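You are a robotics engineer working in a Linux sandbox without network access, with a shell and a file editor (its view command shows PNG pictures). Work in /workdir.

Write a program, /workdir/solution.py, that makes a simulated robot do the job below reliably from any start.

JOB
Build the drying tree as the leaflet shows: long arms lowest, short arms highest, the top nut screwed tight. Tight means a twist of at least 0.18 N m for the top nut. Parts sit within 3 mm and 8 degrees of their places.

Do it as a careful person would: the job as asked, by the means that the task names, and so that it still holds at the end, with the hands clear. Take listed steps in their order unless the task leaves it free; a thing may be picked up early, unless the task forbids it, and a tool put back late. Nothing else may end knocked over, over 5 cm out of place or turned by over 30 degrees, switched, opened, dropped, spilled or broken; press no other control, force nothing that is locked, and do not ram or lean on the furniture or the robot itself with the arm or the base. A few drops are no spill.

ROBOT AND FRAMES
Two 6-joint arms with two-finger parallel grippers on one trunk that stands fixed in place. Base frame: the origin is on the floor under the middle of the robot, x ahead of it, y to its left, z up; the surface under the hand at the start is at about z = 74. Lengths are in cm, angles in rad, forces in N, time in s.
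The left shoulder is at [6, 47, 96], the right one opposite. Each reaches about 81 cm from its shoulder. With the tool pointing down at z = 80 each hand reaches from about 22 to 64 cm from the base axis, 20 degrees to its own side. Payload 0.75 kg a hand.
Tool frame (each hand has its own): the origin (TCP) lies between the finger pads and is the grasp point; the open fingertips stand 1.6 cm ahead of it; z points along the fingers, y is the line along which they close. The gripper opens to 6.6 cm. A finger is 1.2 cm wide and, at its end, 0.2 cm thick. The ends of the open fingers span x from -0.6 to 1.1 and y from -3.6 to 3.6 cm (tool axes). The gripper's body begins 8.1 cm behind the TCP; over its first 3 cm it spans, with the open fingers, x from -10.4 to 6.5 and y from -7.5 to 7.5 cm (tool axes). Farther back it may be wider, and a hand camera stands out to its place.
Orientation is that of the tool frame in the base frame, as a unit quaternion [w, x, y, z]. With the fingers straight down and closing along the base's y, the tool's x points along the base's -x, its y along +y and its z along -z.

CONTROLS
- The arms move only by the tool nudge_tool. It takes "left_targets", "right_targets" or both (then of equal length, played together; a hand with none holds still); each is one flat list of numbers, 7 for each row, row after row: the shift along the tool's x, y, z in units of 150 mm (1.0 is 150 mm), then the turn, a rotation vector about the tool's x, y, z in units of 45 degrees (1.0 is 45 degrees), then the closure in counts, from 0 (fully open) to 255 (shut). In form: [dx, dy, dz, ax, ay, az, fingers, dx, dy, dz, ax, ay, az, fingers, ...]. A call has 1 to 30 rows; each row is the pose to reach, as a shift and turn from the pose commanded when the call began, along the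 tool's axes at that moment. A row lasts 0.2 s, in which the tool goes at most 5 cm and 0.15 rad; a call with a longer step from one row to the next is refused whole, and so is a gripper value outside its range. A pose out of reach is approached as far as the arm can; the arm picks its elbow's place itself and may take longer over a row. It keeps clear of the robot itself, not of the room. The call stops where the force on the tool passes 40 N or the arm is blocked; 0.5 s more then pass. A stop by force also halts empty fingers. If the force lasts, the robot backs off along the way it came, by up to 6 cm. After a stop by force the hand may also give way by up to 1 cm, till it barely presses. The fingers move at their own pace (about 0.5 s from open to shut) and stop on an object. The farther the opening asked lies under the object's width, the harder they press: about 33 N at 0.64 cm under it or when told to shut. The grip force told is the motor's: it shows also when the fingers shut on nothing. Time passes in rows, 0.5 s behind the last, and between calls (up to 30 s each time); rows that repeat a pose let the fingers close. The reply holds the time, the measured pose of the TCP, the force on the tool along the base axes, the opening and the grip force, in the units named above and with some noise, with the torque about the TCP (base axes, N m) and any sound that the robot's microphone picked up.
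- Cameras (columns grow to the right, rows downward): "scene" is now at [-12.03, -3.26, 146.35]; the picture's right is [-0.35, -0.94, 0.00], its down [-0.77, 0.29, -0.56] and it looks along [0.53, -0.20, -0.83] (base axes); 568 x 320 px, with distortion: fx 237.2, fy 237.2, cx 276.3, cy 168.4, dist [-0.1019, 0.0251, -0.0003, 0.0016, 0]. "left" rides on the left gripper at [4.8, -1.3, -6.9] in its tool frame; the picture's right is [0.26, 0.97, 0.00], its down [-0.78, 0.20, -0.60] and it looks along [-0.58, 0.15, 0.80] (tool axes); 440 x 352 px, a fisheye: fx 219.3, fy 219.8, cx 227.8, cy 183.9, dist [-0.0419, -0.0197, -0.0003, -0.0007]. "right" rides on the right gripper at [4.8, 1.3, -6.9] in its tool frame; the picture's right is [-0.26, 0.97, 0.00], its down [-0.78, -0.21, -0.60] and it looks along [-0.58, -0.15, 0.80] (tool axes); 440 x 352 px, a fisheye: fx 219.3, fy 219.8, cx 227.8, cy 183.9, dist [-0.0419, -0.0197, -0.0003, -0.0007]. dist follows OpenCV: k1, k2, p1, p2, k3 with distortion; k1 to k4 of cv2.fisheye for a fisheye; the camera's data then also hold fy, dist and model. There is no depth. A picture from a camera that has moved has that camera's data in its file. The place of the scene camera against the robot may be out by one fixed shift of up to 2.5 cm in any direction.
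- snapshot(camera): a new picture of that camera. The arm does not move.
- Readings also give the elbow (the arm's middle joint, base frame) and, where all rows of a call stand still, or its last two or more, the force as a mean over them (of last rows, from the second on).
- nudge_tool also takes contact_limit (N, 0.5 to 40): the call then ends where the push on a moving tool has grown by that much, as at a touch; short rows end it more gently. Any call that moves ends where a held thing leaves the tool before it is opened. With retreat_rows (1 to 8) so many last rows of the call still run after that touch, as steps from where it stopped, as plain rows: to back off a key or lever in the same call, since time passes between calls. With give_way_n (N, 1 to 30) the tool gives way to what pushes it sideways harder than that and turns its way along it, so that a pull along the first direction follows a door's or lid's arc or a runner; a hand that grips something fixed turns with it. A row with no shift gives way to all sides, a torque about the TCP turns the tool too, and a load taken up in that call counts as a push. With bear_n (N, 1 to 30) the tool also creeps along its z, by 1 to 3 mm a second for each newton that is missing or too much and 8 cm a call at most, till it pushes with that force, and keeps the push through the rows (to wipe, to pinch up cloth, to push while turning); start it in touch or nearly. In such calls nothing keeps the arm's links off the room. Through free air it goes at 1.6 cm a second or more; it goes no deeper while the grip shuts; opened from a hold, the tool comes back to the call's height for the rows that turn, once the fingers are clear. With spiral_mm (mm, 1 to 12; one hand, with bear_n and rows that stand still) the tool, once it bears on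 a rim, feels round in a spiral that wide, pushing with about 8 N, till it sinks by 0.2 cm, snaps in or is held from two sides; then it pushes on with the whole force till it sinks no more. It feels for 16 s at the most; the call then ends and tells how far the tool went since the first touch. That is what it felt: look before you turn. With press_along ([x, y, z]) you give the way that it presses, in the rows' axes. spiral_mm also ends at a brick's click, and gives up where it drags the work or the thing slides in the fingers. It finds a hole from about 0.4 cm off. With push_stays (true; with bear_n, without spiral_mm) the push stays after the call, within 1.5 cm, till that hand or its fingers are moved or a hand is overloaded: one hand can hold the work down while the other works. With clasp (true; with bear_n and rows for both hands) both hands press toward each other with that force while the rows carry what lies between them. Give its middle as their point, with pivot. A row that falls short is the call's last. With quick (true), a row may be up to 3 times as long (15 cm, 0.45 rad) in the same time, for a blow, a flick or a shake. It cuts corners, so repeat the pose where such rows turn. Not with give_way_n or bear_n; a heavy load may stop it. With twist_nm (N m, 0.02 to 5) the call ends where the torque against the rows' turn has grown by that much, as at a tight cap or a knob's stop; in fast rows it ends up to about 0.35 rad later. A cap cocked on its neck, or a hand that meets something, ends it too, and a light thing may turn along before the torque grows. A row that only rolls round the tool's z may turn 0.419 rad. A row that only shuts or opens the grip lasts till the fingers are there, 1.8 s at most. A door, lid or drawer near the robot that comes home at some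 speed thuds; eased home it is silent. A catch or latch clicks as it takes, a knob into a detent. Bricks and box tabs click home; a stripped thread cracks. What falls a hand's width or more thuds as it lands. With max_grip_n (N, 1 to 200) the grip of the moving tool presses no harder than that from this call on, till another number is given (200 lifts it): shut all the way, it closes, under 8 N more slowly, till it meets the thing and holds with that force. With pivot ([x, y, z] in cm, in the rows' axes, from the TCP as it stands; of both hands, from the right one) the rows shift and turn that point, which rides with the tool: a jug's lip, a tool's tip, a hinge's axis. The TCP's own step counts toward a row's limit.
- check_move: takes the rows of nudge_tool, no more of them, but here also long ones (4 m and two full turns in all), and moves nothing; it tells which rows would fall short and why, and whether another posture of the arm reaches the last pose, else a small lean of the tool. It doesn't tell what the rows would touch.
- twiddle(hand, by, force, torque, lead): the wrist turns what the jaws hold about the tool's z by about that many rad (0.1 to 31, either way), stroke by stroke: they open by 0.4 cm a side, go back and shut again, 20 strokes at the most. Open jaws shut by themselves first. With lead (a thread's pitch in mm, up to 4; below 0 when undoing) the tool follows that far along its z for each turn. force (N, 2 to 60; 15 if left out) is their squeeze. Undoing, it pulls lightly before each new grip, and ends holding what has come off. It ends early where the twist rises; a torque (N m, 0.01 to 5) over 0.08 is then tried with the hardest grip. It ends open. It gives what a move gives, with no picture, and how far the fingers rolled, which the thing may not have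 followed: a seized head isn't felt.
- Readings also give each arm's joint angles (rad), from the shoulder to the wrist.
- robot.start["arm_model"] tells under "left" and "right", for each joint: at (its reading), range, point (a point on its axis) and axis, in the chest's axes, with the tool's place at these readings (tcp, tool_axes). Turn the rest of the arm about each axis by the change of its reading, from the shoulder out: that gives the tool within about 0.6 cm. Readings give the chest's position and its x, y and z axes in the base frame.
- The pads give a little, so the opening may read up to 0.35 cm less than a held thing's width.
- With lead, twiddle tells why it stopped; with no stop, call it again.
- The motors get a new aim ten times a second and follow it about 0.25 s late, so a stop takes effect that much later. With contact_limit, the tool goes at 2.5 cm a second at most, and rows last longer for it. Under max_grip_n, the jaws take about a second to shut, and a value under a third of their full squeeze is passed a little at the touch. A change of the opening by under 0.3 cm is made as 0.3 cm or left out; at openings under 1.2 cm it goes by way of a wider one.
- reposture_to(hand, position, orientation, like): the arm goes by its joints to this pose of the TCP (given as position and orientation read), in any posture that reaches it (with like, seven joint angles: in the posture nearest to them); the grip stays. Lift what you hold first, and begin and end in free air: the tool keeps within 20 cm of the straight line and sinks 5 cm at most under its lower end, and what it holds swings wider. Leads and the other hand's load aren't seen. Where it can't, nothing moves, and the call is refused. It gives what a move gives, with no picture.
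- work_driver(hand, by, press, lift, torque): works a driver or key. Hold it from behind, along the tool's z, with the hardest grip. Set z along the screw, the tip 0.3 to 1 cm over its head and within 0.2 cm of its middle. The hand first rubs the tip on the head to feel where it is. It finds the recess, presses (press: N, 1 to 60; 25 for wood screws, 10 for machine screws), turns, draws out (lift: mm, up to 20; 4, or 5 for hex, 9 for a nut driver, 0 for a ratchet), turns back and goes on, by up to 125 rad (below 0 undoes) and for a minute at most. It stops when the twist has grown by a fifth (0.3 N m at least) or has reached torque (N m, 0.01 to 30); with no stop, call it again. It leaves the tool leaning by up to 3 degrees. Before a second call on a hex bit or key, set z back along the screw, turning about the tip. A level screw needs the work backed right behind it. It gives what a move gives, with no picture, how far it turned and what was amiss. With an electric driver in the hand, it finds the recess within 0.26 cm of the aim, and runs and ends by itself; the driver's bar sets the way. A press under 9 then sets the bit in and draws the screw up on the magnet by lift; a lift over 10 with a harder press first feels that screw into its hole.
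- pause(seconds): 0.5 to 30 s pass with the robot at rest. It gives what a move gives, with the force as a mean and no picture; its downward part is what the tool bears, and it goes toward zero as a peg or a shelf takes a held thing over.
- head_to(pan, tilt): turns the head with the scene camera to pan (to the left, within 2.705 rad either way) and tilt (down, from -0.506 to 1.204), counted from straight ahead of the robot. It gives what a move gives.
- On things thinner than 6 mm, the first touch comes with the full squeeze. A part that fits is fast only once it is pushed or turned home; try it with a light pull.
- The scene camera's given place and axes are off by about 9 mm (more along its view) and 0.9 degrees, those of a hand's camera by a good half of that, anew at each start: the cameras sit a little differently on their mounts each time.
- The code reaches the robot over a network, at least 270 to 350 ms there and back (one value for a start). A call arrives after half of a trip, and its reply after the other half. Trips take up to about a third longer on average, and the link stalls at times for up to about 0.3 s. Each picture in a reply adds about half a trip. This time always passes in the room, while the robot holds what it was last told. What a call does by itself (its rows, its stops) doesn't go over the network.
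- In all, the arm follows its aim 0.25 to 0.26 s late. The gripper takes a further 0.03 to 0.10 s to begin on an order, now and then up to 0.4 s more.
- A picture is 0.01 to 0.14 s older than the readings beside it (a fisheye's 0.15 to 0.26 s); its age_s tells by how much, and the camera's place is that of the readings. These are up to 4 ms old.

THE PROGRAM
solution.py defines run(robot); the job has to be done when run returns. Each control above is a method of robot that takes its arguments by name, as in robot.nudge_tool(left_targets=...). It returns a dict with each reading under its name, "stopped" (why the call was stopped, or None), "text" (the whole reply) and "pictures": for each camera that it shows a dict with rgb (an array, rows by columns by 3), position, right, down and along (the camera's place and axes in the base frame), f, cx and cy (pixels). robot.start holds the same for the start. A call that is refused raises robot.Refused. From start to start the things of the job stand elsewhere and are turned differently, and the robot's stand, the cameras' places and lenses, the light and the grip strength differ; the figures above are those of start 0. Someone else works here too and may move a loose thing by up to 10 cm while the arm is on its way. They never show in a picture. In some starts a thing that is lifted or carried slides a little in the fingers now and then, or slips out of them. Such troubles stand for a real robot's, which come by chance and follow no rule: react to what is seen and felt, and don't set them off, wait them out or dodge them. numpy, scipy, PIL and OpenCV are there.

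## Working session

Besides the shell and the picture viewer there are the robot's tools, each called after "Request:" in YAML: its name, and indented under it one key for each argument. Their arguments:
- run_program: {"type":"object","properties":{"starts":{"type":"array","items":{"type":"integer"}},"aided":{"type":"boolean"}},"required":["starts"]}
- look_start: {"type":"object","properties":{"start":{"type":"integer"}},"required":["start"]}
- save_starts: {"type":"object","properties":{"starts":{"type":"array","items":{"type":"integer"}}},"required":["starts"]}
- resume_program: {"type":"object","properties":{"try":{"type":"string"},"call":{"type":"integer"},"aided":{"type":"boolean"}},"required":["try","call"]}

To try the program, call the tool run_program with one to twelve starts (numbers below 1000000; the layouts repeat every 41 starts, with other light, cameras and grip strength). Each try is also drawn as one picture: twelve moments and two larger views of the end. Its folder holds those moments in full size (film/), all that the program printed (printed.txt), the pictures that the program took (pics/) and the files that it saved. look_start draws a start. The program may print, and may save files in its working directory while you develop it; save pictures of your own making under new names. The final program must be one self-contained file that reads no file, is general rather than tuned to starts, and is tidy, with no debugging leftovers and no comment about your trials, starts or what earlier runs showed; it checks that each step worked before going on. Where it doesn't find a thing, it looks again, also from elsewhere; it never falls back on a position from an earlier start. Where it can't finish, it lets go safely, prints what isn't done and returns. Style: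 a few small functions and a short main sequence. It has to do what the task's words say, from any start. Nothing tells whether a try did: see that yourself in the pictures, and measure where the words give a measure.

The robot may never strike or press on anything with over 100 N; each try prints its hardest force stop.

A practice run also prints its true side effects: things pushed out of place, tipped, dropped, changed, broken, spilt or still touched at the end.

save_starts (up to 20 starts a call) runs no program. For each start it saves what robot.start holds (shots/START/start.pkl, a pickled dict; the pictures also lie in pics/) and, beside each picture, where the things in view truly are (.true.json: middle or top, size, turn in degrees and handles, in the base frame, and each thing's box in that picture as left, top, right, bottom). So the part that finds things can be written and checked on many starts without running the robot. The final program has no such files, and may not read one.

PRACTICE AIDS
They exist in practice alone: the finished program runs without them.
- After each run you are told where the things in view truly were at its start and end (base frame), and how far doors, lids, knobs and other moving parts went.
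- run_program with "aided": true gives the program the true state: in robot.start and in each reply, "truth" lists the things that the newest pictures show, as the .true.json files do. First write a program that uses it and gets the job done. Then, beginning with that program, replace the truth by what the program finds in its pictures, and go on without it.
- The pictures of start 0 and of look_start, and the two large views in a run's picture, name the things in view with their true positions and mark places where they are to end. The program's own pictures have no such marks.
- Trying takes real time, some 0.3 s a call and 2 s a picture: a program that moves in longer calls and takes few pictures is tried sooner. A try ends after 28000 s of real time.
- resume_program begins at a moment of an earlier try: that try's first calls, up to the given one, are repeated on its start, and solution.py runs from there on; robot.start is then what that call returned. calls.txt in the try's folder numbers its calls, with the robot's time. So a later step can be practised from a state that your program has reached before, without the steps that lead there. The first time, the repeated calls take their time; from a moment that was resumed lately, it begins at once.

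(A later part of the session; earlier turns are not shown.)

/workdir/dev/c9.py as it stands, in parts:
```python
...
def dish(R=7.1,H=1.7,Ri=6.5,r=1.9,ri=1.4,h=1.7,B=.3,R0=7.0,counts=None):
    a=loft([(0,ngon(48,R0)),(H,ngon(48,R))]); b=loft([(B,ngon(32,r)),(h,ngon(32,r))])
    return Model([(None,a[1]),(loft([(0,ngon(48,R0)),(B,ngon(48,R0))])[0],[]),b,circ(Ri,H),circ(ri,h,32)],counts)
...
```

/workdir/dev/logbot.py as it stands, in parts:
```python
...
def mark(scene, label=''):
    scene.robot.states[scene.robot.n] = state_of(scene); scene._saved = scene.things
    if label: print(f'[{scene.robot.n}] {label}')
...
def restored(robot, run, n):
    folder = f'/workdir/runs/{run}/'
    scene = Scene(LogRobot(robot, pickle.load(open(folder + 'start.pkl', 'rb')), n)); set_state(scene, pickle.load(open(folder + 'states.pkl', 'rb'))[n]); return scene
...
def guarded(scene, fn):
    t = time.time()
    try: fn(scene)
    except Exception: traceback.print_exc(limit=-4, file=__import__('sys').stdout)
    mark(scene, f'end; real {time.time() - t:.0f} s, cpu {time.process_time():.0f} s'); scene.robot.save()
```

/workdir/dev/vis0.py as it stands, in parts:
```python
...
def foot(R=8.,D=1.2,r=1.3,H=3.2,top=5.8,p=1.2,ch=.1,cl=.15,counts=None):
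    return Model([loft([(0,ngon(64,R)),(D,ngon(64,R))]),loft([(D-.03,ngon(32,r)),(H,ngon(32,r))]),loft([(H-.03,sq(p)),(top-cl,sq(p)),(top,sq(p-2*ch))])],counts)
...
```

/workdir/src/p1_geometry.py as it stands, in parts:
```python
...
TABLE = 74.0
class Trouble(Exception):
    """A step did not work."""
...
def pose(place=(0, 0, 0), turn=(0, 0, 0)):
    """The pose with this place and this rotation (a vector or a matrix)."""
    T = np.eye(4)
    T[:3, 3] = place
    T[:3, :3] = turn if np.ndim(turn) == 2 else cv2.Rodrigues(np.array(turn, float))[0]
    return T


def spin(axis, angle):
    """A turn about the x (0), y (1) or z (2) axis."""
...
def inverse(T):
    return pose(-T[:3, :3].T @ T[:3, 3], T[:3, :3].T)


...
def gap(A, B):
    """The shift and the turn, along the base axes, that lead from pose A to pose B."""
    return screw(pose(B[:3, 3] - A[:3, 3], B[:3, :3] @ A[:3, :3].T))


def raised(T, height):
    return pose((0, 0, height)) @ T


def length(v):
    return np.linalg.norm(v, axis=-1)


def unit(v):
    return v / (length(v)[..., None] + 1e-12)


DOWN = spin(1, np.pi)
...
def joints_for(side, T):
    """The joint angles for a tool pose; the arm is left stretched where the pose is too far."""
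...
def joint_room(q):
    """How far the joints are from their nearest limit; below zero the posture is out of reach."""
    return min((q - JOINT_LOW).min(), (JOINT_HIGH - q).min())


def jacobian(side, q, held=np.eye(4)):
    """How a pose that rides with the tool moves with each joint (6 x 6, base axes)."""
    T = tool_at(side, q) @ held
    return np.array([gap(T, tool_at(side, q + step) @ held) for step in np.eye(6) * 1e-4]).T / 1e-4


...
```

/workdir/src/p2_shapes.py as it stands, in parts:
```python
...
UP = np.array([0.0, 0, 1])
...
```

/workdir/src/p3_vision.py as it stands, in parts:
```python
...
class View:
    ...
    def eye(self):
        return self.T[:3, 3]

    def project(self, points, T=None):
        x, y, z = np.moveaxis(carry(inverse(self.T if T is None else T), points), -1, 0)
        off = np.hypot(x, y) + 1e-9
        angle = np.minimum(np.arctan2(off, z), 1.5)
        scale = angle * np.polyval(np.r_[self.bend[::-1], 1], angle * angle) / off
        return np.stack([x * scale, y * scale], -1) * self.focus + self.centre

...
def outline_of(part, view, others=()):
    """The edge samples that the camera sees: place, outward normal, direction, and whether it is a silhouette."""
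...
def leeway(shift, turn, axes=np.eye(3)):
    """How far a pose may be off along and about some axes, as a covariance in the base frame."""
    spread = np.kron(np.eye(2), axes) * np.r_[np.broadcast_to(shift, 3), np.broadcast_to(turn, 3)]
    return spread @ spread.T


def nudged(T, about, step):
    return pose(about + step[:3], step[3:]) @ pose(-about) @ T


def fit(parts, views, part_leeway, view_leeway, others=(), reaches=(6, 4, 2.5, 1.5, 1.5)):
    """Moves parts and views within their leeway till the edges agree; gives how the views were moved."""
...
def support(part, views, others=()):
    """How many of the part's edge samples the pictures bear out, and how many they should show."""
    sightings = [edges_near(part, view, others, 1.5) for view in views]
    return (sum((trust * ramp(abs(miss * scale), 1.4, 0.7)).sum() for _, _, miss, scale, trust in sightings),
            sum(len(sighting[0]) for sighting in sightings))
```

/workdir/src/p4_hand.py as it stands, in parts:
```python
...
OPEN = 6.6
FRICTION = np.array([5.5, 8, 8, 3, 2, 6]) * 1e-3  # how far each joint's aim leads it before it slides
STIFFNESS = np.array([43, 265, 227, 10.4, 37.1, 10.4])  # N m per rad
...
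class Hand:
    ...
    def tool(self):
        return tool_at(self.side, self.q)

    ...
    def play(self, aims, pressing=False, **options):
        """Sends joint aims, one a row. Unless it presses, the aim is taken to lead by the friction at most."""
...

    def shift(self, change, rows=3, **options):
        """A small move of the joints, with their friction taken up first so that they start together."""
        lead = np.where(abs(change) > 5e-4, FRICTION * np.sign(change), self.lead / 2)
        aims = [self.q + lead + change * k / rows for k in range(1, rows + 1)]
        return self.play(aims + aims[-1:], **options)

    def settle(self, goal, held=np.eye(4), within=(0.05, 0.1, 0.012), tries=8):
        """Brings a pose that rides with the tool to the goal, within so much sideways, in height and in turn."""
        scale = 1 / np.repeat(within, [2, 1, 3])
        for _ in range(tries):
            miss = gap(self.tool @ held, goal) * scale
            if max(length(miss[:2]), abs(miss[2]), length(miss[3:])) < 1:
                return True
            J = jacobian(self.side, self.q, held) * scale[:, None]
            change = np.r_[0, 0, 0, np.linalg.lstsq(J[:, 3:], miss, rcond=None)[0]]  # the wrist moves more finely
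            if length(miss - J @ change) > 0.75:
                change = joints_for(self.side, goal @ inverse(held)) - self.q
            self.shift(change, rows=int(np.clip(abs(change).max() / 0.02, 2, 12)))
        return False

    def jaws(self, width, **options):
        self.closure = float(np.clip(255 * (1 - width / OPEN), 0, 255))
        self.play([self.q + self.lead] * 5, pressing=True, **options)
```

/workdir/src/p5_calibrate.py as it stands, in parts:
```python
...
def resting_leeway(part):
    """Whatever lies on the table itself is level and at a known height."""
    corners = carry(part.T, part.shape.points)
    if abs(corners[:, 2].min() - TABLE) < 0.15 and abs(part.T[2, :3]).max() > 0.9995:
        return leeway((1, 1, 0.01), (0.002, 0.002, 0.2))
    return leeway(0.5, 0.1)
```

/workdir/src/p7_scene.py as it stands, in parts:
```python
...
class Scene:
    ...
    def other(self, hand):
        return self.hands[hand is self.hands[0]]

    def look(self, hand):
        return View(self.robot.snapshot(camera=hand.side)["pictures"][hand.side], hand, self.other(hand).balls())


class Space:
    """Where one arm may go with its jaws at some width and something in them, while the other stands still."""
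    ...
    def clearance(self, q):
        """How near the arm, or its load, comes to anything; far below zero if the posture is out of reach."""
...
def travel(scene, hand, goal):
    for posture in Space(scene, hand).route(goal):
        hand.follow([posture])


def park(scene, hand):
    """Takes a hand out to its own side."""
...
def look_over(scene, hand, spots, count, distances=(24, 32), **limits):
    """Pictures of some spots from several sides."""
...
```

```bash
cd /workdir && cat dev/lib.py dev/logbot.py dev/fake.py dev/mont.py dev/e6.py dev/build.sh; ls runs/010_start40 runs/010_start40/film; tail -5 runs/010_start40/calls.txt; head -c 1500 runs/010_start40/printed.txt
```

```text
import glob,pickle,sys,time
sys.path.insert(0,'/workdir/dev')
from mont import load,mont,crop
for _f in sorted(glob.glob('/workdir/src/p[1-8]*.py')): exec(compile(open(_f).read(),_f,'exec'))
np.set_printoptions(suppress=True,linewidth=200,precision=2)
class Stub:
    def __init__(s,run): s.start=pickle.load(open(f'/workdir/runs/{run}/start.pkl','rb'))
def overlay(view,parts,others=(),s=2,box=None,rot=True,mask=True):
    rgb=np.uint8(view.rgb.clip(0,255)); im=np.ascontiguousarray(rgb[...,::-1])
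    if mask: im=np.uint8(im*np.where(view.clear[...,None]>.5,1,[1,1,.6])+np.where(view.clear[...,None]>.5,0,[40,0,0]).clip(0,255-im))
    box=box or (0,0,440,352); im=cv2.resize(im[box[1]:box[3],box[0]:box[2]],None,fx=s,fy=s,interpolation=cv2.INTER_CUBIC)
    for p in parts:
        for u,v in (view.project(outline_of(p,view,others)[0])-box[:2]+.5)*s-.5: cv2.circle(im,(int(round(u*4)),int(round(v*4))),2,(0,0,255),-1,cv2.LINE_AA,2)
    return np.ascontiguousarray(im[::-1,::-1]) if rot else im
NAMES={'drying tree foot':'foot','drip dish':'dish','threaded top post':'top post','top nut':'nut'}
def truth_of(L):
    T={}
    for n,k,r in L:
        for t in r.get('truth',[]): T[(t['name'],tuple(t['centre']))]=t
    return list(T.values())
def survey_views(run):
    L=load(run); R=Stub(run); hands=[Hand(R,s) for s in ('left','right')]
    pics=[(hands[k['camera']=='right'],r['pictures'][k['camera']]) for n,k,r in L if n=='snapshot' and k['camera']!='scene']
    for h in hands:
        vs=[View(p,h) for g,p in pics if g is h]; h.white=table_colour(vs); h.mount=true_mount(vs)
    return L,hands,[View(p,h) for h,p in pics]
def truth_parts(L,kinds=('foot','dish','hub','post','top post','nut')):
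    out=[]
    for t in truth_of(L):
        k=NAMES.get(t['name'],t['name'])
        if k in kinds: out.append(Part(k,pose([*t['centre'][:2],TABLE],(0,0,np.radians(t['yaw'])))))
    return out
def topmap(parts,share=None,s=2):
    im=np.zeros((190*s,391*s,3),np.uint8) if share is None else cv2.resize(np.uint8(np.clip(share,0,1)*255),None,fx=s,fy=s,interpolation=cv2.INTER_NEAREST)
    for p in parts:
        for x,y in ((carry(p.T,p.shape.points[::2])[:,:2]-CORNER)/CELL+.5)*s:
            if 0<=x<190*s and 0<=y<391*s: im[int(x),int(y)]=(255,255,255)
    return np.ascontiguousarray(im[::-1,::-1])
def compare(P,L):
    out=[]
    for t in truth_of(L):
        k=NAMES.get(t['name'],t['name']); c=[p for p in P if p.kind==k]
        if k not in SHAPES: continue
        if not c: out.append(f'MISSING {k}'); continue
        p=min(c,key=lambda p:length(p.middle-t['centre'])); d=p.middle-t['centre']; tilt=np.degrees(np.arccos(np.clip(p.T[2,2],-1,1)))
        yaw=(np.degrees(np.arctan2(p.T[1,0],p.T[0,0]))-t['yaw']-45*('post' in k)); per=360/max(p.shape.turns,1); yaw=(yaw+per/2)%per-per/2 if p.shape.turns else 0
        if length(d[:2])>1.8 or abs(d[2])>.35 or abs(tilt-t['tilt'])>8 or abs(yaw)>7: out.append(f"BAD {k} {t['centre']} d={d} tilt {tilt:.0f}/{t['tilt']} yaw {yaw:.0f}")
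    return out
def session(run):
    """scene factory for a logged run: at(n) -> (scene, view or None)"""
    ns=globals(); L=load(run); S=pickle.load(open(f'/workdir/runs/{run}/states.pkl','rb')); base=max(S)-len(L); R=Stub(run)
    def at(n):
        sc=Scene(R); set_state(sc,S[n]); name,k,r=L[n-base-1]; v=None
        if name=='snapshot': h=sc.hands[k['camera']=='right']; v=View(r['pictures'][h.side],h,sc.other(h).balls())
        return sc,v
    return L,S,base,at
_s=open('/workdir/dev/logbot.py').read(); exec(_s[:_s.index('_look = Scene.look')])


# ---- dev only
import pickle, time, traceback
np.set_printoptions(suppress=True, linewidth=200, precision=2)
class LogRobot:
    def __init__(s, r, start=None, base=0): s.r = r; s.start = start or r.start; s.Refused = r.Refused; s.log = []; s.base = base; s.states = {}; s.views = []
    def __getattr__(s, name):
        def f(**k):
            r = getattr(s.r, name)(**k); s.log.append((name, k, r)); return r
        return f
    @property
    def n(s): return s.base + len(s.log)
    def save(s):
        pickle.dump(s.log, open('log.pkl', 'wb')); pickle.dump(s.start, open('start.pkl', 'wb')); pickle.dump(s.states, open('states.pkl', 'wb'))
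HAND_KEYS = ('offset', 'lead', 'closure', 'mount', 'white', 'read', 'width', 'hold', 'force', 'reply')
def state_of(scene):
    ix = lambda p: None if p is None else scene.parts.index(p)
    return dict(hands=[{**{k: getattr(h, k) for k in HAND_KEYS}, 'held': ix(h.held)} for h in scene.hands], parts=[(p.kind, p.T.copy()) for p in scene.parts],
                tree=[ix(p) for p in scene.tree], things=scene.things if len(scene.robot.states) == 0 or scene.things is not getattr(scene, '_saved', None) else scene._saved)
def mark(scene, label=''):
    scene.robot.states[scene.robot.n] = state_of(scene); scene._saved = scene.things
    if label: print(f'[{scene.robot.n}] {label}')
def set_state(scene, st):
    scene.parts = [Part(k, T) for k, T in st['parts']]; scene.tree = [scene.parts[i] for i in st['tree']]; scene.things = st['things']
    for h, d in zip(scene.hands, st['hands']):
        for k in HAND_KEYS: setattr(h, k, d[k])
        h.held = None if d['held'] is None else scene.parts[d['held']]
def restored(robot, run, n):
    folder = f'/workdir/runs/{run}/'
    scene = Scene(LogRobot(robot, pickle.load(open(folder + 'start.pkl', 'rb')), n)); set_state(scene, pickle.load(open(folder + 'states.pkl', 'rb'))[n]); return scene
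_look = Scene.look
def _logged_look(s, h):
    v = _look(s, h); mark(s); v.n = s.robot.n; return v
Scene.look = _logged_look
def guarded(scene, fn):
    t = time.time()
    try: fn(scene)
    except Exception: traceback.print_exc(limit=-4, file=__import__('sys').stdout)
    mark(scene, f'end; real {time.time() - t:.0f} s, cpu {time.process_time():.0f} s'); scene.robot.save()
class Fake:
    """kinematic stand-in for the robot: no pictures change"""
    def __init__(s,run):
        s.start=Stub(run).start; s.r=dict(s.start); s.n=0; s.rows=0; s.T={}
        for h in ('left','right'):
            w,*v=unit(np.array(s.start[h+'_orientation'],float)); s.T[h]=pose(s.start[h+'_position'],unit(np.array(v))*2*np.arctan2(length(v),w))
    def nudge_tool(s,**k):
        from scipy.spatial.transform import Rotation as Rot
        s.n+=1
        for h in ('left','right'):
            if h+'_targets' in k:
                R=np.reshape(k[h+'_targets'],(-1,7)); assert len(R)<=30,len(R); s.rows+=len(R); P=[np.eye(4)]+[unscrew(r[:6]*np.repeat([15,np.pi/4],3)) for r in R]
                for a,b in zip(P,P[1:]): g=gap(a,b); assert length(g[:3])<=5 and length(g[3:])<=.15,g
                s.T[h]=s.T[h]@P[-1]; s.r[h+'_position']=s.T[h][:3,3]; s.r[h+'_orientation']=np.roll(Rot.from_matrix(s.T[h][:3,:3]).as_quat(),1); s.r[h+'_grip_width']=6.6*(1-R[-1,6]/255)
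        s.r['stopped']=None; return dict(s.r)
    def snapshot(s,camera): return s.start
import sys,pickle,cv2,numpy as np
def load(run): return pickle.load(open(f'/workdir/runs/{run}/log.pkl','rb'))
def mont(ims,cols,out='/workdir/tmp/a.png'):
    ims=list(ims)
    while len(ims)%cols: ims.append(np.zeros_like(ims[0]))
    cv2.imwrite(out,np.vstack([np.hstack(ims[i:i+cols]) for i in range(0,len(ims),cols)]))
def crop(rgb,box,s,label=None,rot=True):
    im=rgb[box[1]:box[3],box[0]:box[2],::-1]
    if rot: im=im[::-1,::-1]
    im=cv2.resize(np.ascontiguousarray(im),None,fx=s,fy=s,interpolation=cv2.INTER_CUBIC)
    if label is not None: cv2.putText(im,str(label),(4,16),0,0.55,(0,0,255),2)
    return im
if __name__=='__main__':
    L=load(sys.argv[1]); idx=[int(x) for x in sys.argv[2].split(',')]; box=[int(x) for x in sys.argv[3].split(',')]
    mont([crop(list(L[i-1][2]['pictures'].values())[0]['rgb'],box,float(sys.argv[4]),i) for i in idx],int(sys.argv[5]))

def run(robot):
    import time; t=time.time()
    robot=LogRobot(robot); scene=Scene(robot)
    try: survey(scene)
    finally: robot.save(); print('calls',len(robot.log),'clock',robot.log[-1][2].get('clock'),'real',time.time()-t,'cpu',time.process_time())
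#!/bin/bash
# dev/build.sh            -> final solution ; dev/build.sh dev/x.py -> src without main + dev logger + script
cd /workdir
if [ -z "$1" ]; then cat src/p*.py > solution.py; else cat $(ls src/p*.py | grep -v p9_main) dev/logbot.py "$@" > solution.py; fi
python3 -m py_compile solution.py && wc -l solution.py
runs/010_start40:
calls.txt
film
film.png
log.pkl
pics
printed.txt
solution.py
start.pkl
states.pkl

runs/010_start40/film:
00_0s.png
01_12s.png
02_18s.png
03_32s.png
04_47s.png
05_61s.png
06_66s.png
07_79s.png
08_94s.png
09_108s.png
10_114s.png
11_123s.png
56 114.3 s nudge_tool
57 114.6 s snapshot
58 117.3 s nudge_tool
59 117.6 s snapshot
60 122.4 s nudge_tool
calls 60 clock 122.4 real 81.40690612792969 cpu 3.03136258
```

View /workdir/start0/pics/000_scene.png

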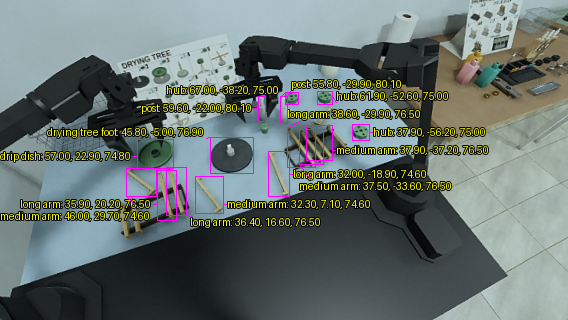

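View /workdir/runs/010_start40/film.png

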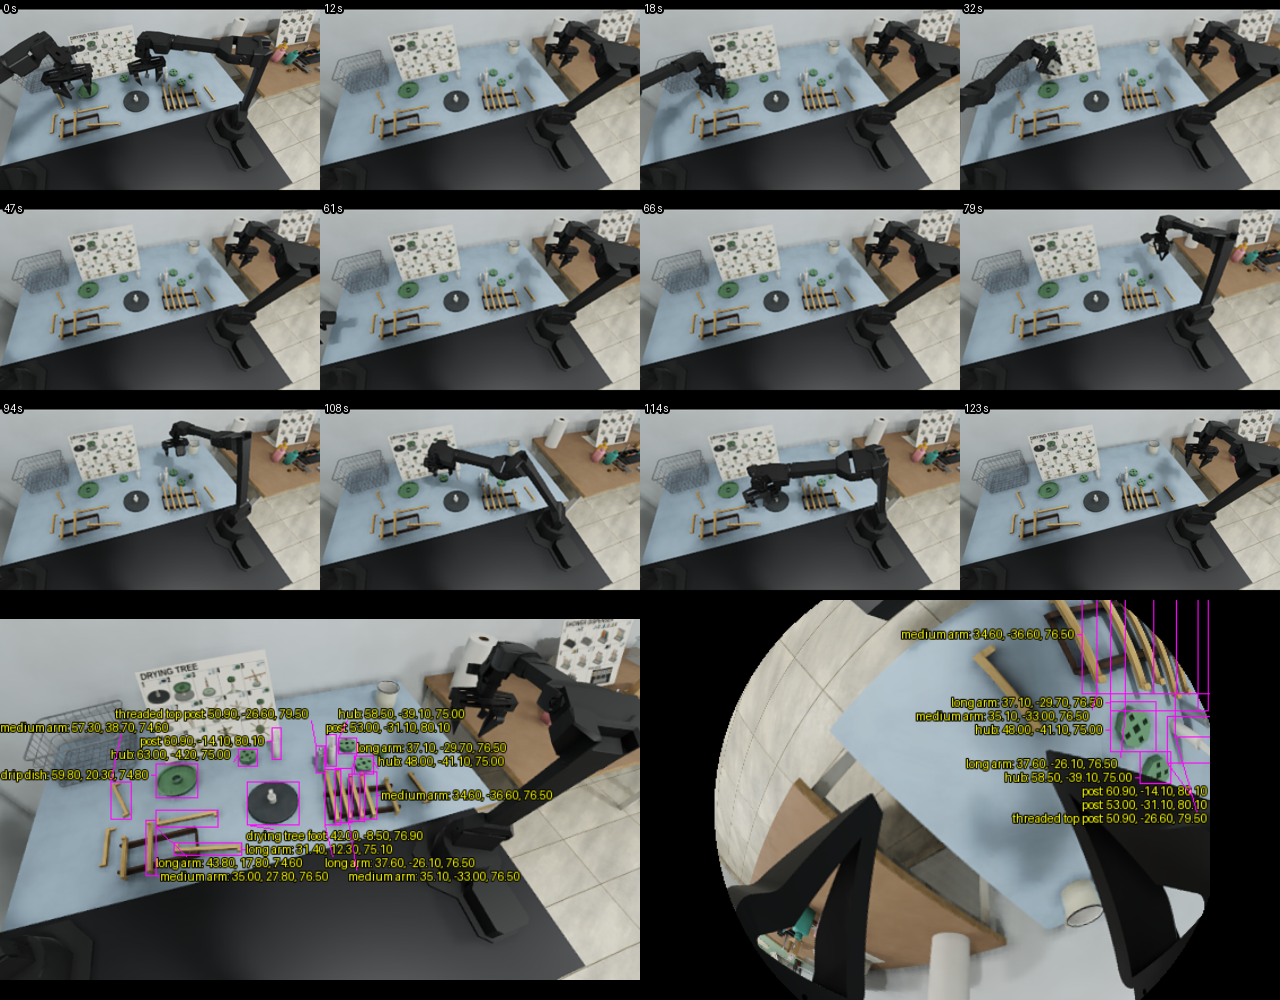

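```bash
cd /workdir && ls runs/006_start17/pics | head -80 | tr '\n' ' '; cat shots/40/pics/000_scene.true.json | head -c 3000
```

```text
000_left.json 000_left.png 000_right.json 000_right.png 000_scene.json 000_scene.png 001_scene.json 001_scene.png 005_right.json 005_right.png 007_right.json 007_right.png 010_right.json 010_right.png 012_right.json 012_right.png 018_right.json 018_right.png 020_right.json 020_right.png 023_right.json 023_right.png 028_right.json 028_right.png 030_right.json 030_right.png 034_right.json 034_right.png 036_right.json 036_right.png 042_right.json 042_right.png 045_right.json 045_right.png 047_right.json 047_right.png 050_right.json 050_right.png 052_right.json 052_right.png 059_left.json 059_left.png 062_left.json 062_left.png 067_left.json 067_left.png 069_left.json 069_left.png 072_left.json 072_left.png 075_left.json 075_left.png 080_left.json 080_left.png 082_left.json 082_left.png 085_left.json 085_left.png 087_left.json 087_left.png {"time_s": 0.0, "things": [{"name": "drying tree foot", "centre": [42.0, -8.5, 76.9], "size": [16.0, 16.0, 5.8], "yaw": 88.0, "tilt": 0, "foot_top_z": [74.0, 79.8], "box": [219, 144, 265, 182]}, {"name": "drip dish", "centre": [59.8, 20.3, 74.8], "size": [14.2, 14.2, 1.7], "yaw": 175.0, "tilt": 0, "foot_top_z": [74.0, 75.7], "box": [138, 128, 175, 158]}, {"name": "post", "centre": [60.9, -14.1, 80.1], "size": [2.6, 2.6, 12.3], "yaw": -124.0, "tilt": 0, "foot_top_z": [74.0, 86.3]}, {"name": "hub", "centre": [63.0, -4.2, 75.0], "size": [5.9, 5.9, 2.0], "yaw": 110.0, "tilt": 0, "foot_top_z": [74.0, 76.0], "box": [211, 115, 228, 130]}, {"name": "long arm", "centre": [31.4, 12.3, 75.1], "size": [18.6, 1.2, 3.9], "yaw": -101.0, "tilt": 89, "foot_top_z": [74.0, 76.1], "box": [154, 198, 214, 209]}, {"name": "long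 arm", "centre": [37.6, -26.1, 76.5], "size": [18.6, 1.2, 3.9], "yaw": -8.0, "tilt": 0, "foot_top_z": [74.6, 78.5], "box": [288, 133, 302, 182]}, {"name": "long arm", "centre": [43.8, 17.8, 74.6], "size": [18.6, 1.2, 3.9], "yaw": -92.0, "tilt": 90, "foot_top_z": [74.0, 75.2], "box": [138, 169, 193, 184]}, {"name": "long arm", "centre": [37.1, -29.7, 76.5], "size": [18.6, 1.2, 3.9], "yaw": -8.0, "tilt": 0, "foot_top_z": [74.6, 78.5], "box": [297, 132, 312, 180]}, {"name": "post", "centre": [53.0, -31.1, 80.1], "size": [2.6, 2.6, 12.3], "yaw": -89.0, "tilt": 0, "foot_top_z": [74.0, 86.3], "box": [289, 102, 298, 130]}, {"name": "hub", "centre": [58.5, -39.1, 75.0], "size": [5.9, 5.9, 2.0], "yaw": -13.0, "tilt": 0, "foot_top_z": [74.0, 76.0], "box": [300, 105, 316, 119]}, {"name": "medium arm", "centre": [57.3, 38.7, 74.6], "size": [15.6, 1.2, 3.9], "yaw": -157.0, "tilt": 90, "foot_top_z": [74.0, 75.2], "box": [99, 148, 116, 177]}, {"name": "medium arm", "centre": [35.1, -33.0, 76.5], "size": [15.6, 1.2, 3.9], "yaw": -8.0, "tilt": 0, "foot_top_z": [74.6, 78.5], "box": [309, 137, 323, 179]}, {"name": "medium arm", "centre": [35.0, 27.8, 76.5], "size": [15.6, 1.2, 3.9], "yaw": 0.0, "tilt": 0, "foot_top_z": [74.6, 78.5], "box": [129, 178, 138, 227]}, {"name": "medium arm", "centre": [34.6, -36.6, 76.5], "size": [15.6, 1.2, 3.9], "yaw": -8.0, "tilt": 0, "foot_top_z": [74.6, 78.5], "box": [319, 135, 334, 177]}, {"name": "threaded top post", "centre": [50.9, -26.6, 79.5], "size": [2.6, 2.6, 10.9], "yaw": -67.0, "tilt": 0, "foot_top_z": [74.0, 84.9], "box": [280, 117, 288, 136]}, {"name": "hub", "centre": [48.0, -41.1, 75.0], "size": [5.9, 5.9, 2.0], "yaw": -174.0, "tilt": 0, "foot_top_z": [74.0, 76.0], "box": [314, 121, 331, 137]}]}
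```

```bash
cd /workdir && python3 - <<'E'
import re
s=open('src/p4_hand.py').read()
a=s.index('    def shift(self'); b=s.index('    def settle(')
s=s[:a]+'''    def shift(self, path, push=0.0, **options):
        """A small move along some postures, with the joints' friction taken up first so that they start together."""
        change = path[-1] - self.q
        lead = np.where(abs(change) > 5e-4, FRICTION * np.sign(change), self.lead.clip(-FRICTION, FRICTION) / 2)
        return self.play([q + lead + push for q in (*path, path[-1])], **options)

    def glide(self, goal, held=np.eye(4), speed=0.5, **options):
        """Takes a pose that rides with the tool straight to the goal, at so many cm a row."""
        start = self.tool @ held
        way = gap(start, goal)
        rows = int(np.clip(max(length(way[:3]) / speed, length(way[3:]) / 0.05), 2, 28))
        poses = [nudged(start, start[:3, 3], way * (k + 1) / rows) for k in range(rows)]
        path = [joints_for(self.side, T @ inverse(held)) for T in poses]
        if min(map(joint_room, path)) < -0.06:
            raise Trouble(f"the {self.side} hand cannot reach so far")
        return self.shift(path, **options)

'''+s[b:]
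s=s.replace('''            change = np.r_[0, 0, 0, np.linalg.lstsq(J[:, 3:], miss, rcond=None)[0]]  # the wrist moves more finely
            if length(miss - J @ change) > 0.75:
                change = joints_for(self.side, goal @ inverse(held)) - self.q
            self.shift(change, rows=int(np.clip(abs(change).max() / 0.02, 2, 12)))
''','''            change = np.r_[0, 0, 0, np.linalg.lstsq(J[:, 3:], miss, rcond=None)[0]]  # the wrist moves more finely
            if length(miss - J @ change) < 0.75:
                self.shift([self.q + change / 2, self.q + change])
            else:
                self.glide(goal, held)
''')
open('src/p4_hand.py','w').write(s)
E
cat > dev/t0.py <<'E'

# ---- dev: provisional handling for physical tests
PAD = np.array([0.4, 0, 1.0])
def hold_of(seat, tilt): return inverse(seat @ DOWN @ spin(1, tilt) @ pose(-PAD))
def seat(x, y, z, yaw): return pose((x, y, z), (0, 0, yaw))
def options(scene, hand, part, seats, width, goals, tilts=(0, .2, -.2, .4, -.4, .6, -.6), lift=3):
    out = []
    for (si, s), tilt in itertools.product(enumerate(seats), tilts):
        hold = hold_of(s, tilt); T = part.T @ inverse(hold); sp = Space(scene, hand, min(width + 1.6, OPEN), ignore=[part])
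        c = sp.clearance(joints_for(hand.side, T)); c2 = sp.clearance(joints_for(hand.side, raised(T, 4)))
        if c < 0.05 or c2 < 0.5: continue
        for g in goals:
            sp = Space(scene, hand, min(width + 1, OPEN), ignore=[part]); qs = [joints_for(hand.side, raised(g @ inverse(hold), z)) for z in (0, lift)]
            d = min(sp.clearance(q) for q in qs); room = min(joint_room(q) for q in qs + [joints_for(hand.side, T)])
            if d > 0.05: out.append((tilt ** 2 + 0.3 * max(0.3 - room, 0) - 0.05 * min(c, 1) - 0.05 * min(d, 1), hold, g, (si, tilt, round(c, 2), round(d, 2), round(room, 2))))
    out.sort(key=lambda o: o[0]); print(len(out), 'options; best', out[0][3] if out else None); return out
def locate(scene, parts, views, leeways):
    before = views[0].T.copy()
    fit(parts, views, leeways, [leeway(.3, .008)] + [leeway(.5, .02)] * (len(views) - 1), scene.parts)
    back = before @ inverse(views[0].T)
    for t in (*parts, *views): t.T = back @ t.T
def info(hand, label):
    r = hand.reply; print(f'[{hand.robot.n}] {label}: tcp', hand.tool[:3, 3], 'F', hand.force, 'M', r[hand.side + '_torque'], 'w', hand.width, 'gf', r[hand.side + '_grip_force'], 'lead', hand.lead * 1e3, r['stopped'] or '', [l for l in r['text'].split('\n') if 'sound' in l.lower() or 'click' in l.lower() or 'heard' in l.lower()])
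def miss_of(hand, goal, held=np.eye(4)):
    g = gap(hand.tool @ held, goal); return np.r_[g[:3] * 10, np.degrees(g[3:])]
def pick(scene, hand, part, hold, width, back=4):
    hand.jaws(OPEN); T = part.T @ inverse(hold)
    travel(scene, hand, joints_for(hand.side, raised(T, back)))
    v = scene.look(hand); was = part.T.copy(); locate(scene, [part], [v], [resting_leeway(part)])
    print('refit', gap(was, part.T), 'support', np.round(support(part, [v], scene.parts)))
    hand.jaws(min(width + 1.6, OPEN))
    for z in (1.5, 0):
        n = hand.robot.n; hand.glide(raised(part.T, z), hold, speed=.7); print('  glide miss', miss_of(hand, raised(part.T, z), hold))
        ok = hand.settle(raised(part.T, z), hold, (0.1, 0.12, 0.02)); print('  settle', ok, hand.robot.n - n - 1, miss_of(hand, raised(part.T, z), hold))
    hand.jaws(0); info(hand, 'shut'); hand.held, hand.hold = part, inverse(hand.tool) @ part.T
    mark(scene, 'picked')
E
cat > dev/t1.py <<'E'
def test(scene):
    L, R = scene.hands; foot = scene.parts[0]
    goals = [pose((30, -6.5, TABLE), (0, 0, np.radians(a))) for a in (0, 90, 180, 270)]
    _, hold, goal, _ = options(scene, R, foot, [seat(0, 0, 3.95, k * np.pi / 2) for k in range(4)], 1.2, goals)[0]
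    pick(scene, R, foot, hold, 1.2)
    start = foot.T.copy()
    for z in (0.5, 1, 1.5, 2):
        R.glide(raised(start, z), R.hold, pressing=True); info(R, f'lift {z}')
    R.play([R.q + R.lead] * 5, pressing=True); info(R, 'rest'); print(R.reply['text'])
    v = scene.look(R); was = foot.T.copy(); fit([foot], [v], [leeway(1, .2)], [], scene.parts); print('slip', gap(was, foot.T), support(foot, [v]))
def run(robot): guarded(restored(robot, '010_start40', 60), test)
E
dev/build.sh dev/t0.py dev/t1.py
```

```text
1021 solution.py
```

Request:
resume_program:
  try: "010_start40"
  call: 60
  aided: true

```text
start 40: the program ran to its end; ended at 163 s after 25 calls; force stops 0; side effects: tree foot is still touched; picture: runs/011_start40/film.png
truly, at the start (base frame, cm): drying tree foot middle [42.0, -8.5, 76.9], turned 88.0 degrees; drip dish middle [59.8, 20.3, 74.8], turned 175.0 degrees; post middle [60.9, -14.1, 80.1], turned -124.0 degrees; hub middle [63.0, -4.2, 75.0], turned 110.0 degrees; long arm middle [31.4, 12.3, 75.1], turned -101.0 degrees; long arm middle [37.6, -26.1, 76.5], turned -8.0 degrees; long arm middle [43.8, 17.8, 74.6], turned -92.0 degrees; long arm middle [37.1, -29.7, 76.5], turned -8.0 degrees; post middle [53.0, -31.1, 80.1], turned -89.0 degrees; hub middle [58.5, -39.1, 75.0], turned -13.0 degrees; medium arm middle [57.3, 38.7, 74.6], turned -157.0 degrees; medium arm middle [35.1, -33.0, 76.5], turned -8.0 degrees; medium arm middle [35.0, 27.8, 76.5], turned 0.0 degrees; medium arm middle [34.6, -36.6, 76.5], turned -8.0 degrees; threaded top post middle [50.9, -26.6, 79.5], turned -67.0 degrees; hub middle [48.0, -41.1, 75.0], turned -174.0 degrees
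truly, at the end (base frame, cm): drying tree foot middle [41.6, -9.0, 77.0], turned 87.0 degrees; drip dish middle [59.8, 20.3, 74.8], turned 175.0 degrees; post middle [60.9, -14.1, 80.1], turned -124.0 degrees; hub middle [63.0, -4.2, 75.0], turned 110.0 degrees; long arm middle [31.4, 12.3, 75.1], turned -101.0 degrees; long arm middle [37.6, -26.1, 76.5], turned -8.0 degrees; long arm middle [43.8, 17.8, 74.6], turned -92.0 degrees; long arm middle [37.1, -29.7, 76.5], turned -8.0 degrees; post middle [53.0, -31.1, 80.1], turned -89.0 degrees; hub middle [58.5, -39.1, 75.0], turned -13.0 degrees; medium arm middle [57.3, 38.7, 74.6], turned -157.0 degrees; medium arm middle [35.1, -33.0, 76.5], turned -8.0 degrees; medium arm middle [35.0, 27.8, 76.5], turned 0.0 degrees; medium arm middle [34.6, -36.6, 76.5], turned -8.0 degrees; threaded top post middle [50.9, -26.6, 79.5], turned -67.0 degrees; hub middle [48.0, -41.1, 75.0], turned -174.0 degrees
86 options; best (0, 0, np.float64(3.29), np.float64(3.28), np.float64(0.36))
refit [-0.1   0.02 -0.04 -0.    0.01  0.02] support [245. 270.]
  glide miss [-1.09 -2.85 -2.33 -0.45  0.29 -0.06]
  settle True 3 [-0.22  0.34  0.62  0.35  0.05  0.06]
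  glide miss [ 0.56 -0.95  0.19 -0.24 -0.08 -0.11]
  settle False 8 [-1.76 -0.69  1.2  -0.12  0.5   0.  ]
[79] shut: tcp [42.73 -8.73 78.82] F [ 6.12  7.22 -0.41] M [0.0, -0.02, 0.09] w 1.18 gf 33.3 lead [-1.36 -7.58  5.95  2.33  2.03  0.02]  []
[79] picked
[80] lift 0.5: tcp [42.63 -8.81 78.84] F [-1.2 -0.6 -7.5] M [0.26, -0.11, 0.03] w 1.18 gf 32.8 lead [ -0.39 -14.6  -12.85  -0.57   9.24   1.03]  []
[81] lift 1: tcp [42.55 -8.89 78.84] F [ 2.3  2.6 -8.4] M [0.43, 0.02, 0.14] w 1.18 gf 33.4 lead [ -0.5  -23.62 -13.63  -3.39  11.95   5.69]  []
[82] lift 1.5: tcp [42.44 -9.01 78.84] F [  9.5   9.5 -10.4] M [0.24, 0.11, 0.01] w 1.18 gf 33.2 lead [ -0.39 -29.99 -19.65  -2.11  18.71   0.75]  []
[83] lift 2: tcp [42.28 -9.17 78.95] F [  2.3   2.3 -12.8] M [0.44, -0.22, -0.18] w 1.18 gf 32.8 lead [ -0.32 -38.28 -17.92  -4.06  11.12  -6.18]  []
[84] rest: tcp [42.27 -9.18 78.96] F [  1.71   2.33 -12.65] M [0.41, -0.16, -0.15] w 1.18 gf 33.4 lead [ -0.83 -38.64 -16.84  -2.55   8.96  -7.38]  []
clock: 162.1
left_position: [31.89, 59.84, 99.47]
left_orientation: [-0.004, -0.202, 0.979, -0.004]
left_force: [-3.5, -2.7, -2.5]
left_mean force: [-3.63, -2.22, -2.08]
left_torque: [0.08, -0.07, -0.09]
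left_grip_width: 6.61
left_grip_force: 0.0
left_joint angles: [-0.464, -0.195, 0.0, 2.007, 0.007, 1.342, -0.061]
left_elbow: [6.01, 47.01, 126.59]
right_position: [41.94, -8.87, 78.82]
right_orientation: [-0.016, 0.024, 1.0, -0.001]
right_force: [2.2, 1.3, -13.0]
right_mean force: [1.71, 2.33, -12.65]
right_torque: [0.41, -0.16, -0.15]
right_grip_width: 1.18
right_grip_force: 33.4
right_joint angles: [0.806, 0.819, 0.0, 1.215, 0.026, 1.131, 0.843]
right_elbow: [23.99, -28.3, 112.11]
right joints allow a turn about the tool's z of: [2.094, -3.84]
chest position: [0.03, 0.0, 95.98]
chest axes: [[1.0, 0.0, -0.0002], [0.0, 1.0, 0.0], [0.0002, 0.0, 1.0]]
head pan, tilt: [-0.286, 0.955]
slip [ 0.15  0.06 -0.03  0.01 -0.02 -0.02] (np.float64(151.87029696284836), 181)
[85] end; real 26 s, cpu 1 s
```

```bash
cd /workdir && cat > dev/t1.py <<'E'
def effort(hand, force, at=np.eye(4)):
    J = jacobian(hand.side, hand.q, at)
    return (J[:3].T @ force) / 100 / STIFFNESS
def test(scene):
    L, R = scene.hands; foot = scene.parts[0]
    start = pose((*foot.T[:2, 3], TABLE), (0, 0, np.arctan2(foot.T[1, 0], foot.T[0, 0]))); goal = pose((30, -7, TABLE), (0, 0, np.pi / 2))
    way = gap(start, goal); F = 3 * unit(way[:3]) + 5 * UP; print(way)
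    for k in range(1, 14):
        T = nudged(start, start[:3, 3], way * min(k / 8, 1)); q = joints_for('right', T @ inverse(R.hold))
        push = effort(R, F * (1 if k < 11 else .5), pose(PAD))
        a = R.q + R.lead; b = q + push + FRICTION * np.sign(q - R.q)
        R.play(list(np.linspace(a, b, 4)[1:]) + [b], pressing=True); info(R, f'drag {k}'); print('    ', miss_of(R, T, R.hold))
        m = gap(foot.T, T); F = F + np.r_[1.0 * m[:2], 0]
    R.play([R.q] * 3); R.jaws(3); R.held = None; R.glide(raised(R.tool, 5), speed=1); R.jaws(OPEN)
    v = scene.look(R); was = foot.T.copy(); foot.T = goal; locate(scene, [foot], [v], [resting_leeway(foot)]); print('slip', gap(was, foot.T), support(foot, [v]))
    scene.tree = [foot]; park(scene, R); mark(scene, 'foot placed')
def run(robot): guarded(restored(robot, '011_start40', 85), test)
E
dev/build.sh dev/t0.py dev/t1.py
```

```text
1027 solution.py
```

Request:
resume_program:
  try: "011_start40"
  call: 85
  aided: true

```text
start 40: the program ran to its end; ended at 196 s after 19 calls; force stops 0; side effects: none; picture: runs/012_start40/film.png
truly, at the start (base frame, cm): drying tree foot middle [42.0, -8.5, 76.9], turned 88.0 degrees; drip dish middle [59.8, 20.3, 74.8], turned 175.0 degrees; post middle [60.9, -14.1, 80.1], turned -124.0 degrees; hub middle [63.0, -4.2, 75.0], turned 110.0 degrees; long arm middle [31.4, 12.3, 75.1], turned -101.0 degrees; long arm middle [37.6, -26.1, 76.5], turned -8.0 degrees; long arm middle [43.8, 17.8, 74.6], turned -92.0 degrees; long arm middle [37.1, -29.7, 76.5], turned -8.0 degrees; post middle [53.0, -31.1, 80.1], turned -89.0 degrees; hub middle [58.5, -39.1, 75.0], turned -13.0 degrees; medium arm middle [57.3, 38.7, 74.6], turned -157.0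 degrees; medium arm middle [35.1, -33.0, 76.5], turned -8.0 degrees; medium arm middle [35.0, 27.8, 76.5], turned 0.0 degrees; medium arm middle [34.6, -36.6, 76.5], turned -8.0 degrees; threaded top post middle [50.9, -26.6, 79.5], turned -67.0 degrees; hub middle [48.0, -41.1, 75.0], turned -174.0 degrees
truly, at the end (base frame, cm): drying tree foot middle [29.8, -5.5, 76.9], turned 156.0 degrees; drip dish middle [59.8, 20.3, 74.8], turned 175.0 degrees; post middle [60.9, -14.1, 80.1], turned -124.0 degrees; hub middle [63.0, -4.2, 75.0], turned 110.0 degrees; long arm middle [31.4, 12.3, 75.1], turned -101.0 degrees; long arm middle [37.6, -26.1, 76.5], turned -8.0 degrees; long arm middle [43.8, 17.8, 74.6], turned -92.0 degrees; long arm middle [37.1, -29.7, 76.5], turned -8.0 degrees; post middle [53.0, -31.1, 80.1], turned -89.0 degrees; hub middle [58.5, -39.1, 75.0], turned -13.0 degrees; medium arm middle [57.3, 38.7, 74.6], turned -157.0 degrees; medium arm middle [35.1, -33.0, 76.5], turned -8.0 degrees; medium arm middle [35.0, 27.8, 76.5], turned 0.0 degrees; medium arm middle [34.6, -36.6, 76.5], turned -8.0 degrees; threaded top post middle [50.9, -26.6, 79.5], turned -67.0 degrees; hub middle [48.0, -41.1, 75.0], turned -174.0 degrees
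44.45 -12.78  -2.98  28.97  11.61 -14.47]  []
     [ 0.25  1.47 -0.07 -0.51 -0.59  1.4 ]
[87] drag 2: tcp [39.27 -8.61 78.84] F [ 9.5  3.3 -0.8] M [-0.3, -0.1, -0.37] w 1.2 gf 32.9 lead [ 46.23 -10.19  -8.41  22.14  17.44 -23.03]  []
     [ 0.9   0.43  0.   -0.94 -0.71  2.2 ]
[88] drag 3: tcp [37.72 -8.25 78.86] F [ 9.   3.5 -3.1] M [-0.14, -0.22, -0.34] w 1.23 gf 33.1 lead [ 43.77 -11.58  -4.88  26.82  10.23 -22.8 ]  []
     [ 1.16  0.89 -0.2  -0.58 -0.68  1.95]
[89] drag 4: tcp [36.33 -7.9  78.84] F [10.   3.4 -3.5] M [-0.22, -0.21, -0.32] w 1.26 gf 32.7 lead [ 46.34 -12.82  -3.67  24.44  11.41 -19.99]  []
     [-0.29  0.97  0.06 -0.71 -0.66  2.05]
[90] drag 5: tcp [34.82 -7.57 78.84] F [10.8  2.3 -2. ] M [-0.14, -0.21, -0.29] w 1.29 gf 33.2 lead [ 47.14 -14.36  -0.71  28.96   7.5  -26.92]  []
     [-0.83  1.25  0.07 -0.52 -0.61  2.36]
[91] drag 6: tcp [33.3  -7.15 78.86] F [ 9.   1.6 -3.4] M [-0.17, -0.18, -0.25] w 1.34 gf 32.5 lead [ 48.32 -17.89   6.87  31.21   0.24 -20.2 ]  []
     [-1.22  0.55 -0.12 -0.38 -0.68  1.97]
[92] drag 7: tcp [31.74 -6.84 78.88] F [10.   2.3 -2.1] M [-0.17, -0.18, -0.34] w 1.34 gf 33.0 lead [ 51.51 -14.61   1.53  28.55   7.49 -20.43]  []
     [-1.33  0.18 -0.34 -0.73 -0.71  2.28]
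[93] drag 8: tcp [30.25 -6.55 78.93] F [10.5  0.4 -1. ] M [-0.03, 0.04, -0.24] w 1.18 gf 32.6 lead [ 53.9  -12.75   0.11  31.55  10.54 -23.12]  []
     [-2.34  0.1  -0.8  -0.85 -0.56  2.48]
[94] drag 9: tcp [29.9  -6.4  78.98] F [ 4.7 -6.5  0.3] M [-0.01, 0.06, -0.15] w 1.12 gf 33.2 lead [ 48.99   4.9  -16.79  31.38  12.63 -19.87]  []
     [ 1.24 -1.42 -1.3  -0.85 -0.72  1.99]
[95] drag 10: tcp [29.9  -6.4  78.98] F [ 5.4 -4.2  1.3] M [-0.06, 0.04, -0.21] w 1.12 gf 32.3 lead [ 47.06   4.93 -16.73  28.77  12.87 -19.92]  []
     [ 1.24 -1.42 -1.3  -0.85 -0.72  1.99]
[96] drag 11: tcp [29.9  -6.42 78.98] F [-0.3 -4.8 -0.7] M [0.03, 0.37, -0.28] w 1.12 gf 32.6 lead [ 25.3    8.28 -13.2    9.91   8.01 -19.68]  []
     [ 0.87 -0.96 -1.26 -0.52 -0.39  1.43]
[97] drag 12: tcp [29.9  -6.42 78.98] F [-0.3 -5.4 -0.4] M [0.08, 0.24, -0.3] w 1.12 gf 32.8 lead [ 24.62   8.29 -13.17   8.68   8.06 -19.7 ]  []
     [ 0.87 -0.96 -1.26 -0.52 -0.39  1.43]
[98] drag 13: tcp [29.9  -6.42 78.98] F [-1.2 -6.  -0.7] M [0.1, 0.21, -0.32] w 1.12 gf 32.8 lead [ 23.95   8.3  -13.14   7.66   8.16 -19.72]  []
     [ 0.87 -0.96 -1.26 -0.52 -0.39  1.43]
slip [-0.01  0.95  0.03  0.02 -0.    0.22] (np.float64(125.37330216972076), 293)
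[104] foot placed
[104] end; real 27 s, cpu 1 s
```

```bash
cd /workdir
cat >> dev/t0.py <<'E'
def effort(hand, force, at=np.eye(4)):
    return (jacobian(hand.side, hand.q, at)[:3].T @ force) / 100 / STIFFNESS
def watch(scene, hand, spots, known, count=1, distances=(13, 19), rises=(0.15, 0.8)):
    return look_over(scene, scene.other(hand), spots, count, distances, rises=rises, known=known, margin=2.0)
def line_up(scene, hand, base, place, depth, radius=1.5, count=2, over=0.7):
    """hover above the goal and fit"""
    part = hand.held; goal = base.T @ place
    travel(scene, hand, joints_for(hand.side, raised(goal, depth + 2.5) @ inverse(hand.hold)))
    hand.glide(raised(goal, depth + over + .4), hand.hold)
    views = [scene.look(hand)]
    spots = np.array([goal[:3, 3] + [x * radius, y * radius, z] for x, y in ((1, 0), (-1, 0), (0, 1), (0, -1)) for z in (depth - 1, depth + .4, depth + 2)])
    views += watch(scene, hand, spots, views, count)
    b0, p0 = base.T.copy(), part.T.copy()
    locate(scene, [base, part], views, [leeway((.6, .6, .3), (.008, .008, .05)), leeway((.2, .1, .2), (.03, .08, .03), hand.tool[:3, :3])])
    print('base moved', gap(b0, base.T), 'part moved', gap(p0, part.T), [np.round(support(p, [v], scene.parts)) for p in (base, part) for v in views])
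    for t in scene.tree:
        if t is not base: t.T = base.T @ inverse(b0) @ t.T
    hand.hold = inverse(hand.tool) @ part.T; mark(scene, 'lined up')
    return views
def show(scene, views, parts, name, centre=None, half=70, s=3):
    ims = []
    for v in views:
        u, w = np.int32(v.project(parts[-1].T[:3, 3] if centre is None else centre)).clip([half, half], [440 - half, 352 - half]); box = (u - half, w - half, u + half, w + half)
        im = cv2.resize(np.uint8(v.rgb[box[1]:box[3], box[0]:box[2], ::-1].clip(0, 255)), None, fx=s, fy=s, interpolation=cv2.INTER_CUBIC); im2 = im.copy()
        for p in parts:
            for a, b in (v.project(outline_of(p, v, scene.parts)[0]) - box[:2] + .5) * s - .5: cv2.circle(im2, (int(round(a * 4)), int(round(b * 4))), 2, (0, 0, 255), -1, cv2.LINE_AA, 2)
        ims.append(np.vstack([im[::-1, ::-1], im2[::-1, ::-1]]))
    cv2.imwrite(name + '.png', np.hstack(ims))
def descend(scene, hand, goal, heights, label=''):
    for z in heights:
        hand.glide(raised(goal, z), hand.hold, speed=.25); info(hand, f'{label} z {z:.1f} miss {miss_of(hand, raised(goal, z), hand.hold)}')
def let_go(scene, hand, width, up=4):
    hand.jaws(min(width + 1.2, OPEN)); part, hand.held = hand.held, None; hand.glide(raised(hand.tool, up), speed=1); hand.jaws(OPEN)
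E
cat > dev/t1.py <<'E'
def test(scene):
    L, R = scene.hands; foot, dish = scene.parts[:2]
    foot.T = pose((30.1, -5.8, TABLE), (0, 0, np.radians(156)))
    place = pose((0, 0, .9))
    _, hold, goal, _ = options(scene, L, dish, [seat(0, 0, 1.3, k * np.pi / 6) for k in range(12)], 3.6, [foot.T @ place @ spin(2, k * np.pi / 6) for k in range(12)], lift=6)[0]
    place = inverse(foot.T) @ goal
    pick(scene, L, dish, hold, 3.6)
    L.glide(raised(L.tool, 5), speed=1); info(L, 'lifted')
    views = line_up(scene, L, foot, place, 2.1, radius=6, over=3.2); show(scene, views, [foot, dish], 'dish', half=110, s=2)
    goal = foot.T @ place
    L.glide(raised(goal, 2.8), L.hold); print(L.settle(raised(goal, 2.8), L.hold), miss_of(L, raised(goal, 2.8), L.hold)); mark(scene, 'over')
    descend(scene, L, goal, (2.2, 1.6, 1.0, .4, -.2, -.6))
    views = [scene.look(L), scene.look(R)]; show(scene, views, [foot, dish], 'dish2', half=110, s=2)
    let_go(scene, L, 3.6, 6); dish.T = goal; scene.tree.append(dish); mark(scene, 'dish placed')
def run(robot): guarded(restored(robot, '012_start40', 104), test)
E
dev/build.sh dev/t0.py dev/t1.py
```

```text
1058 solution.py
```

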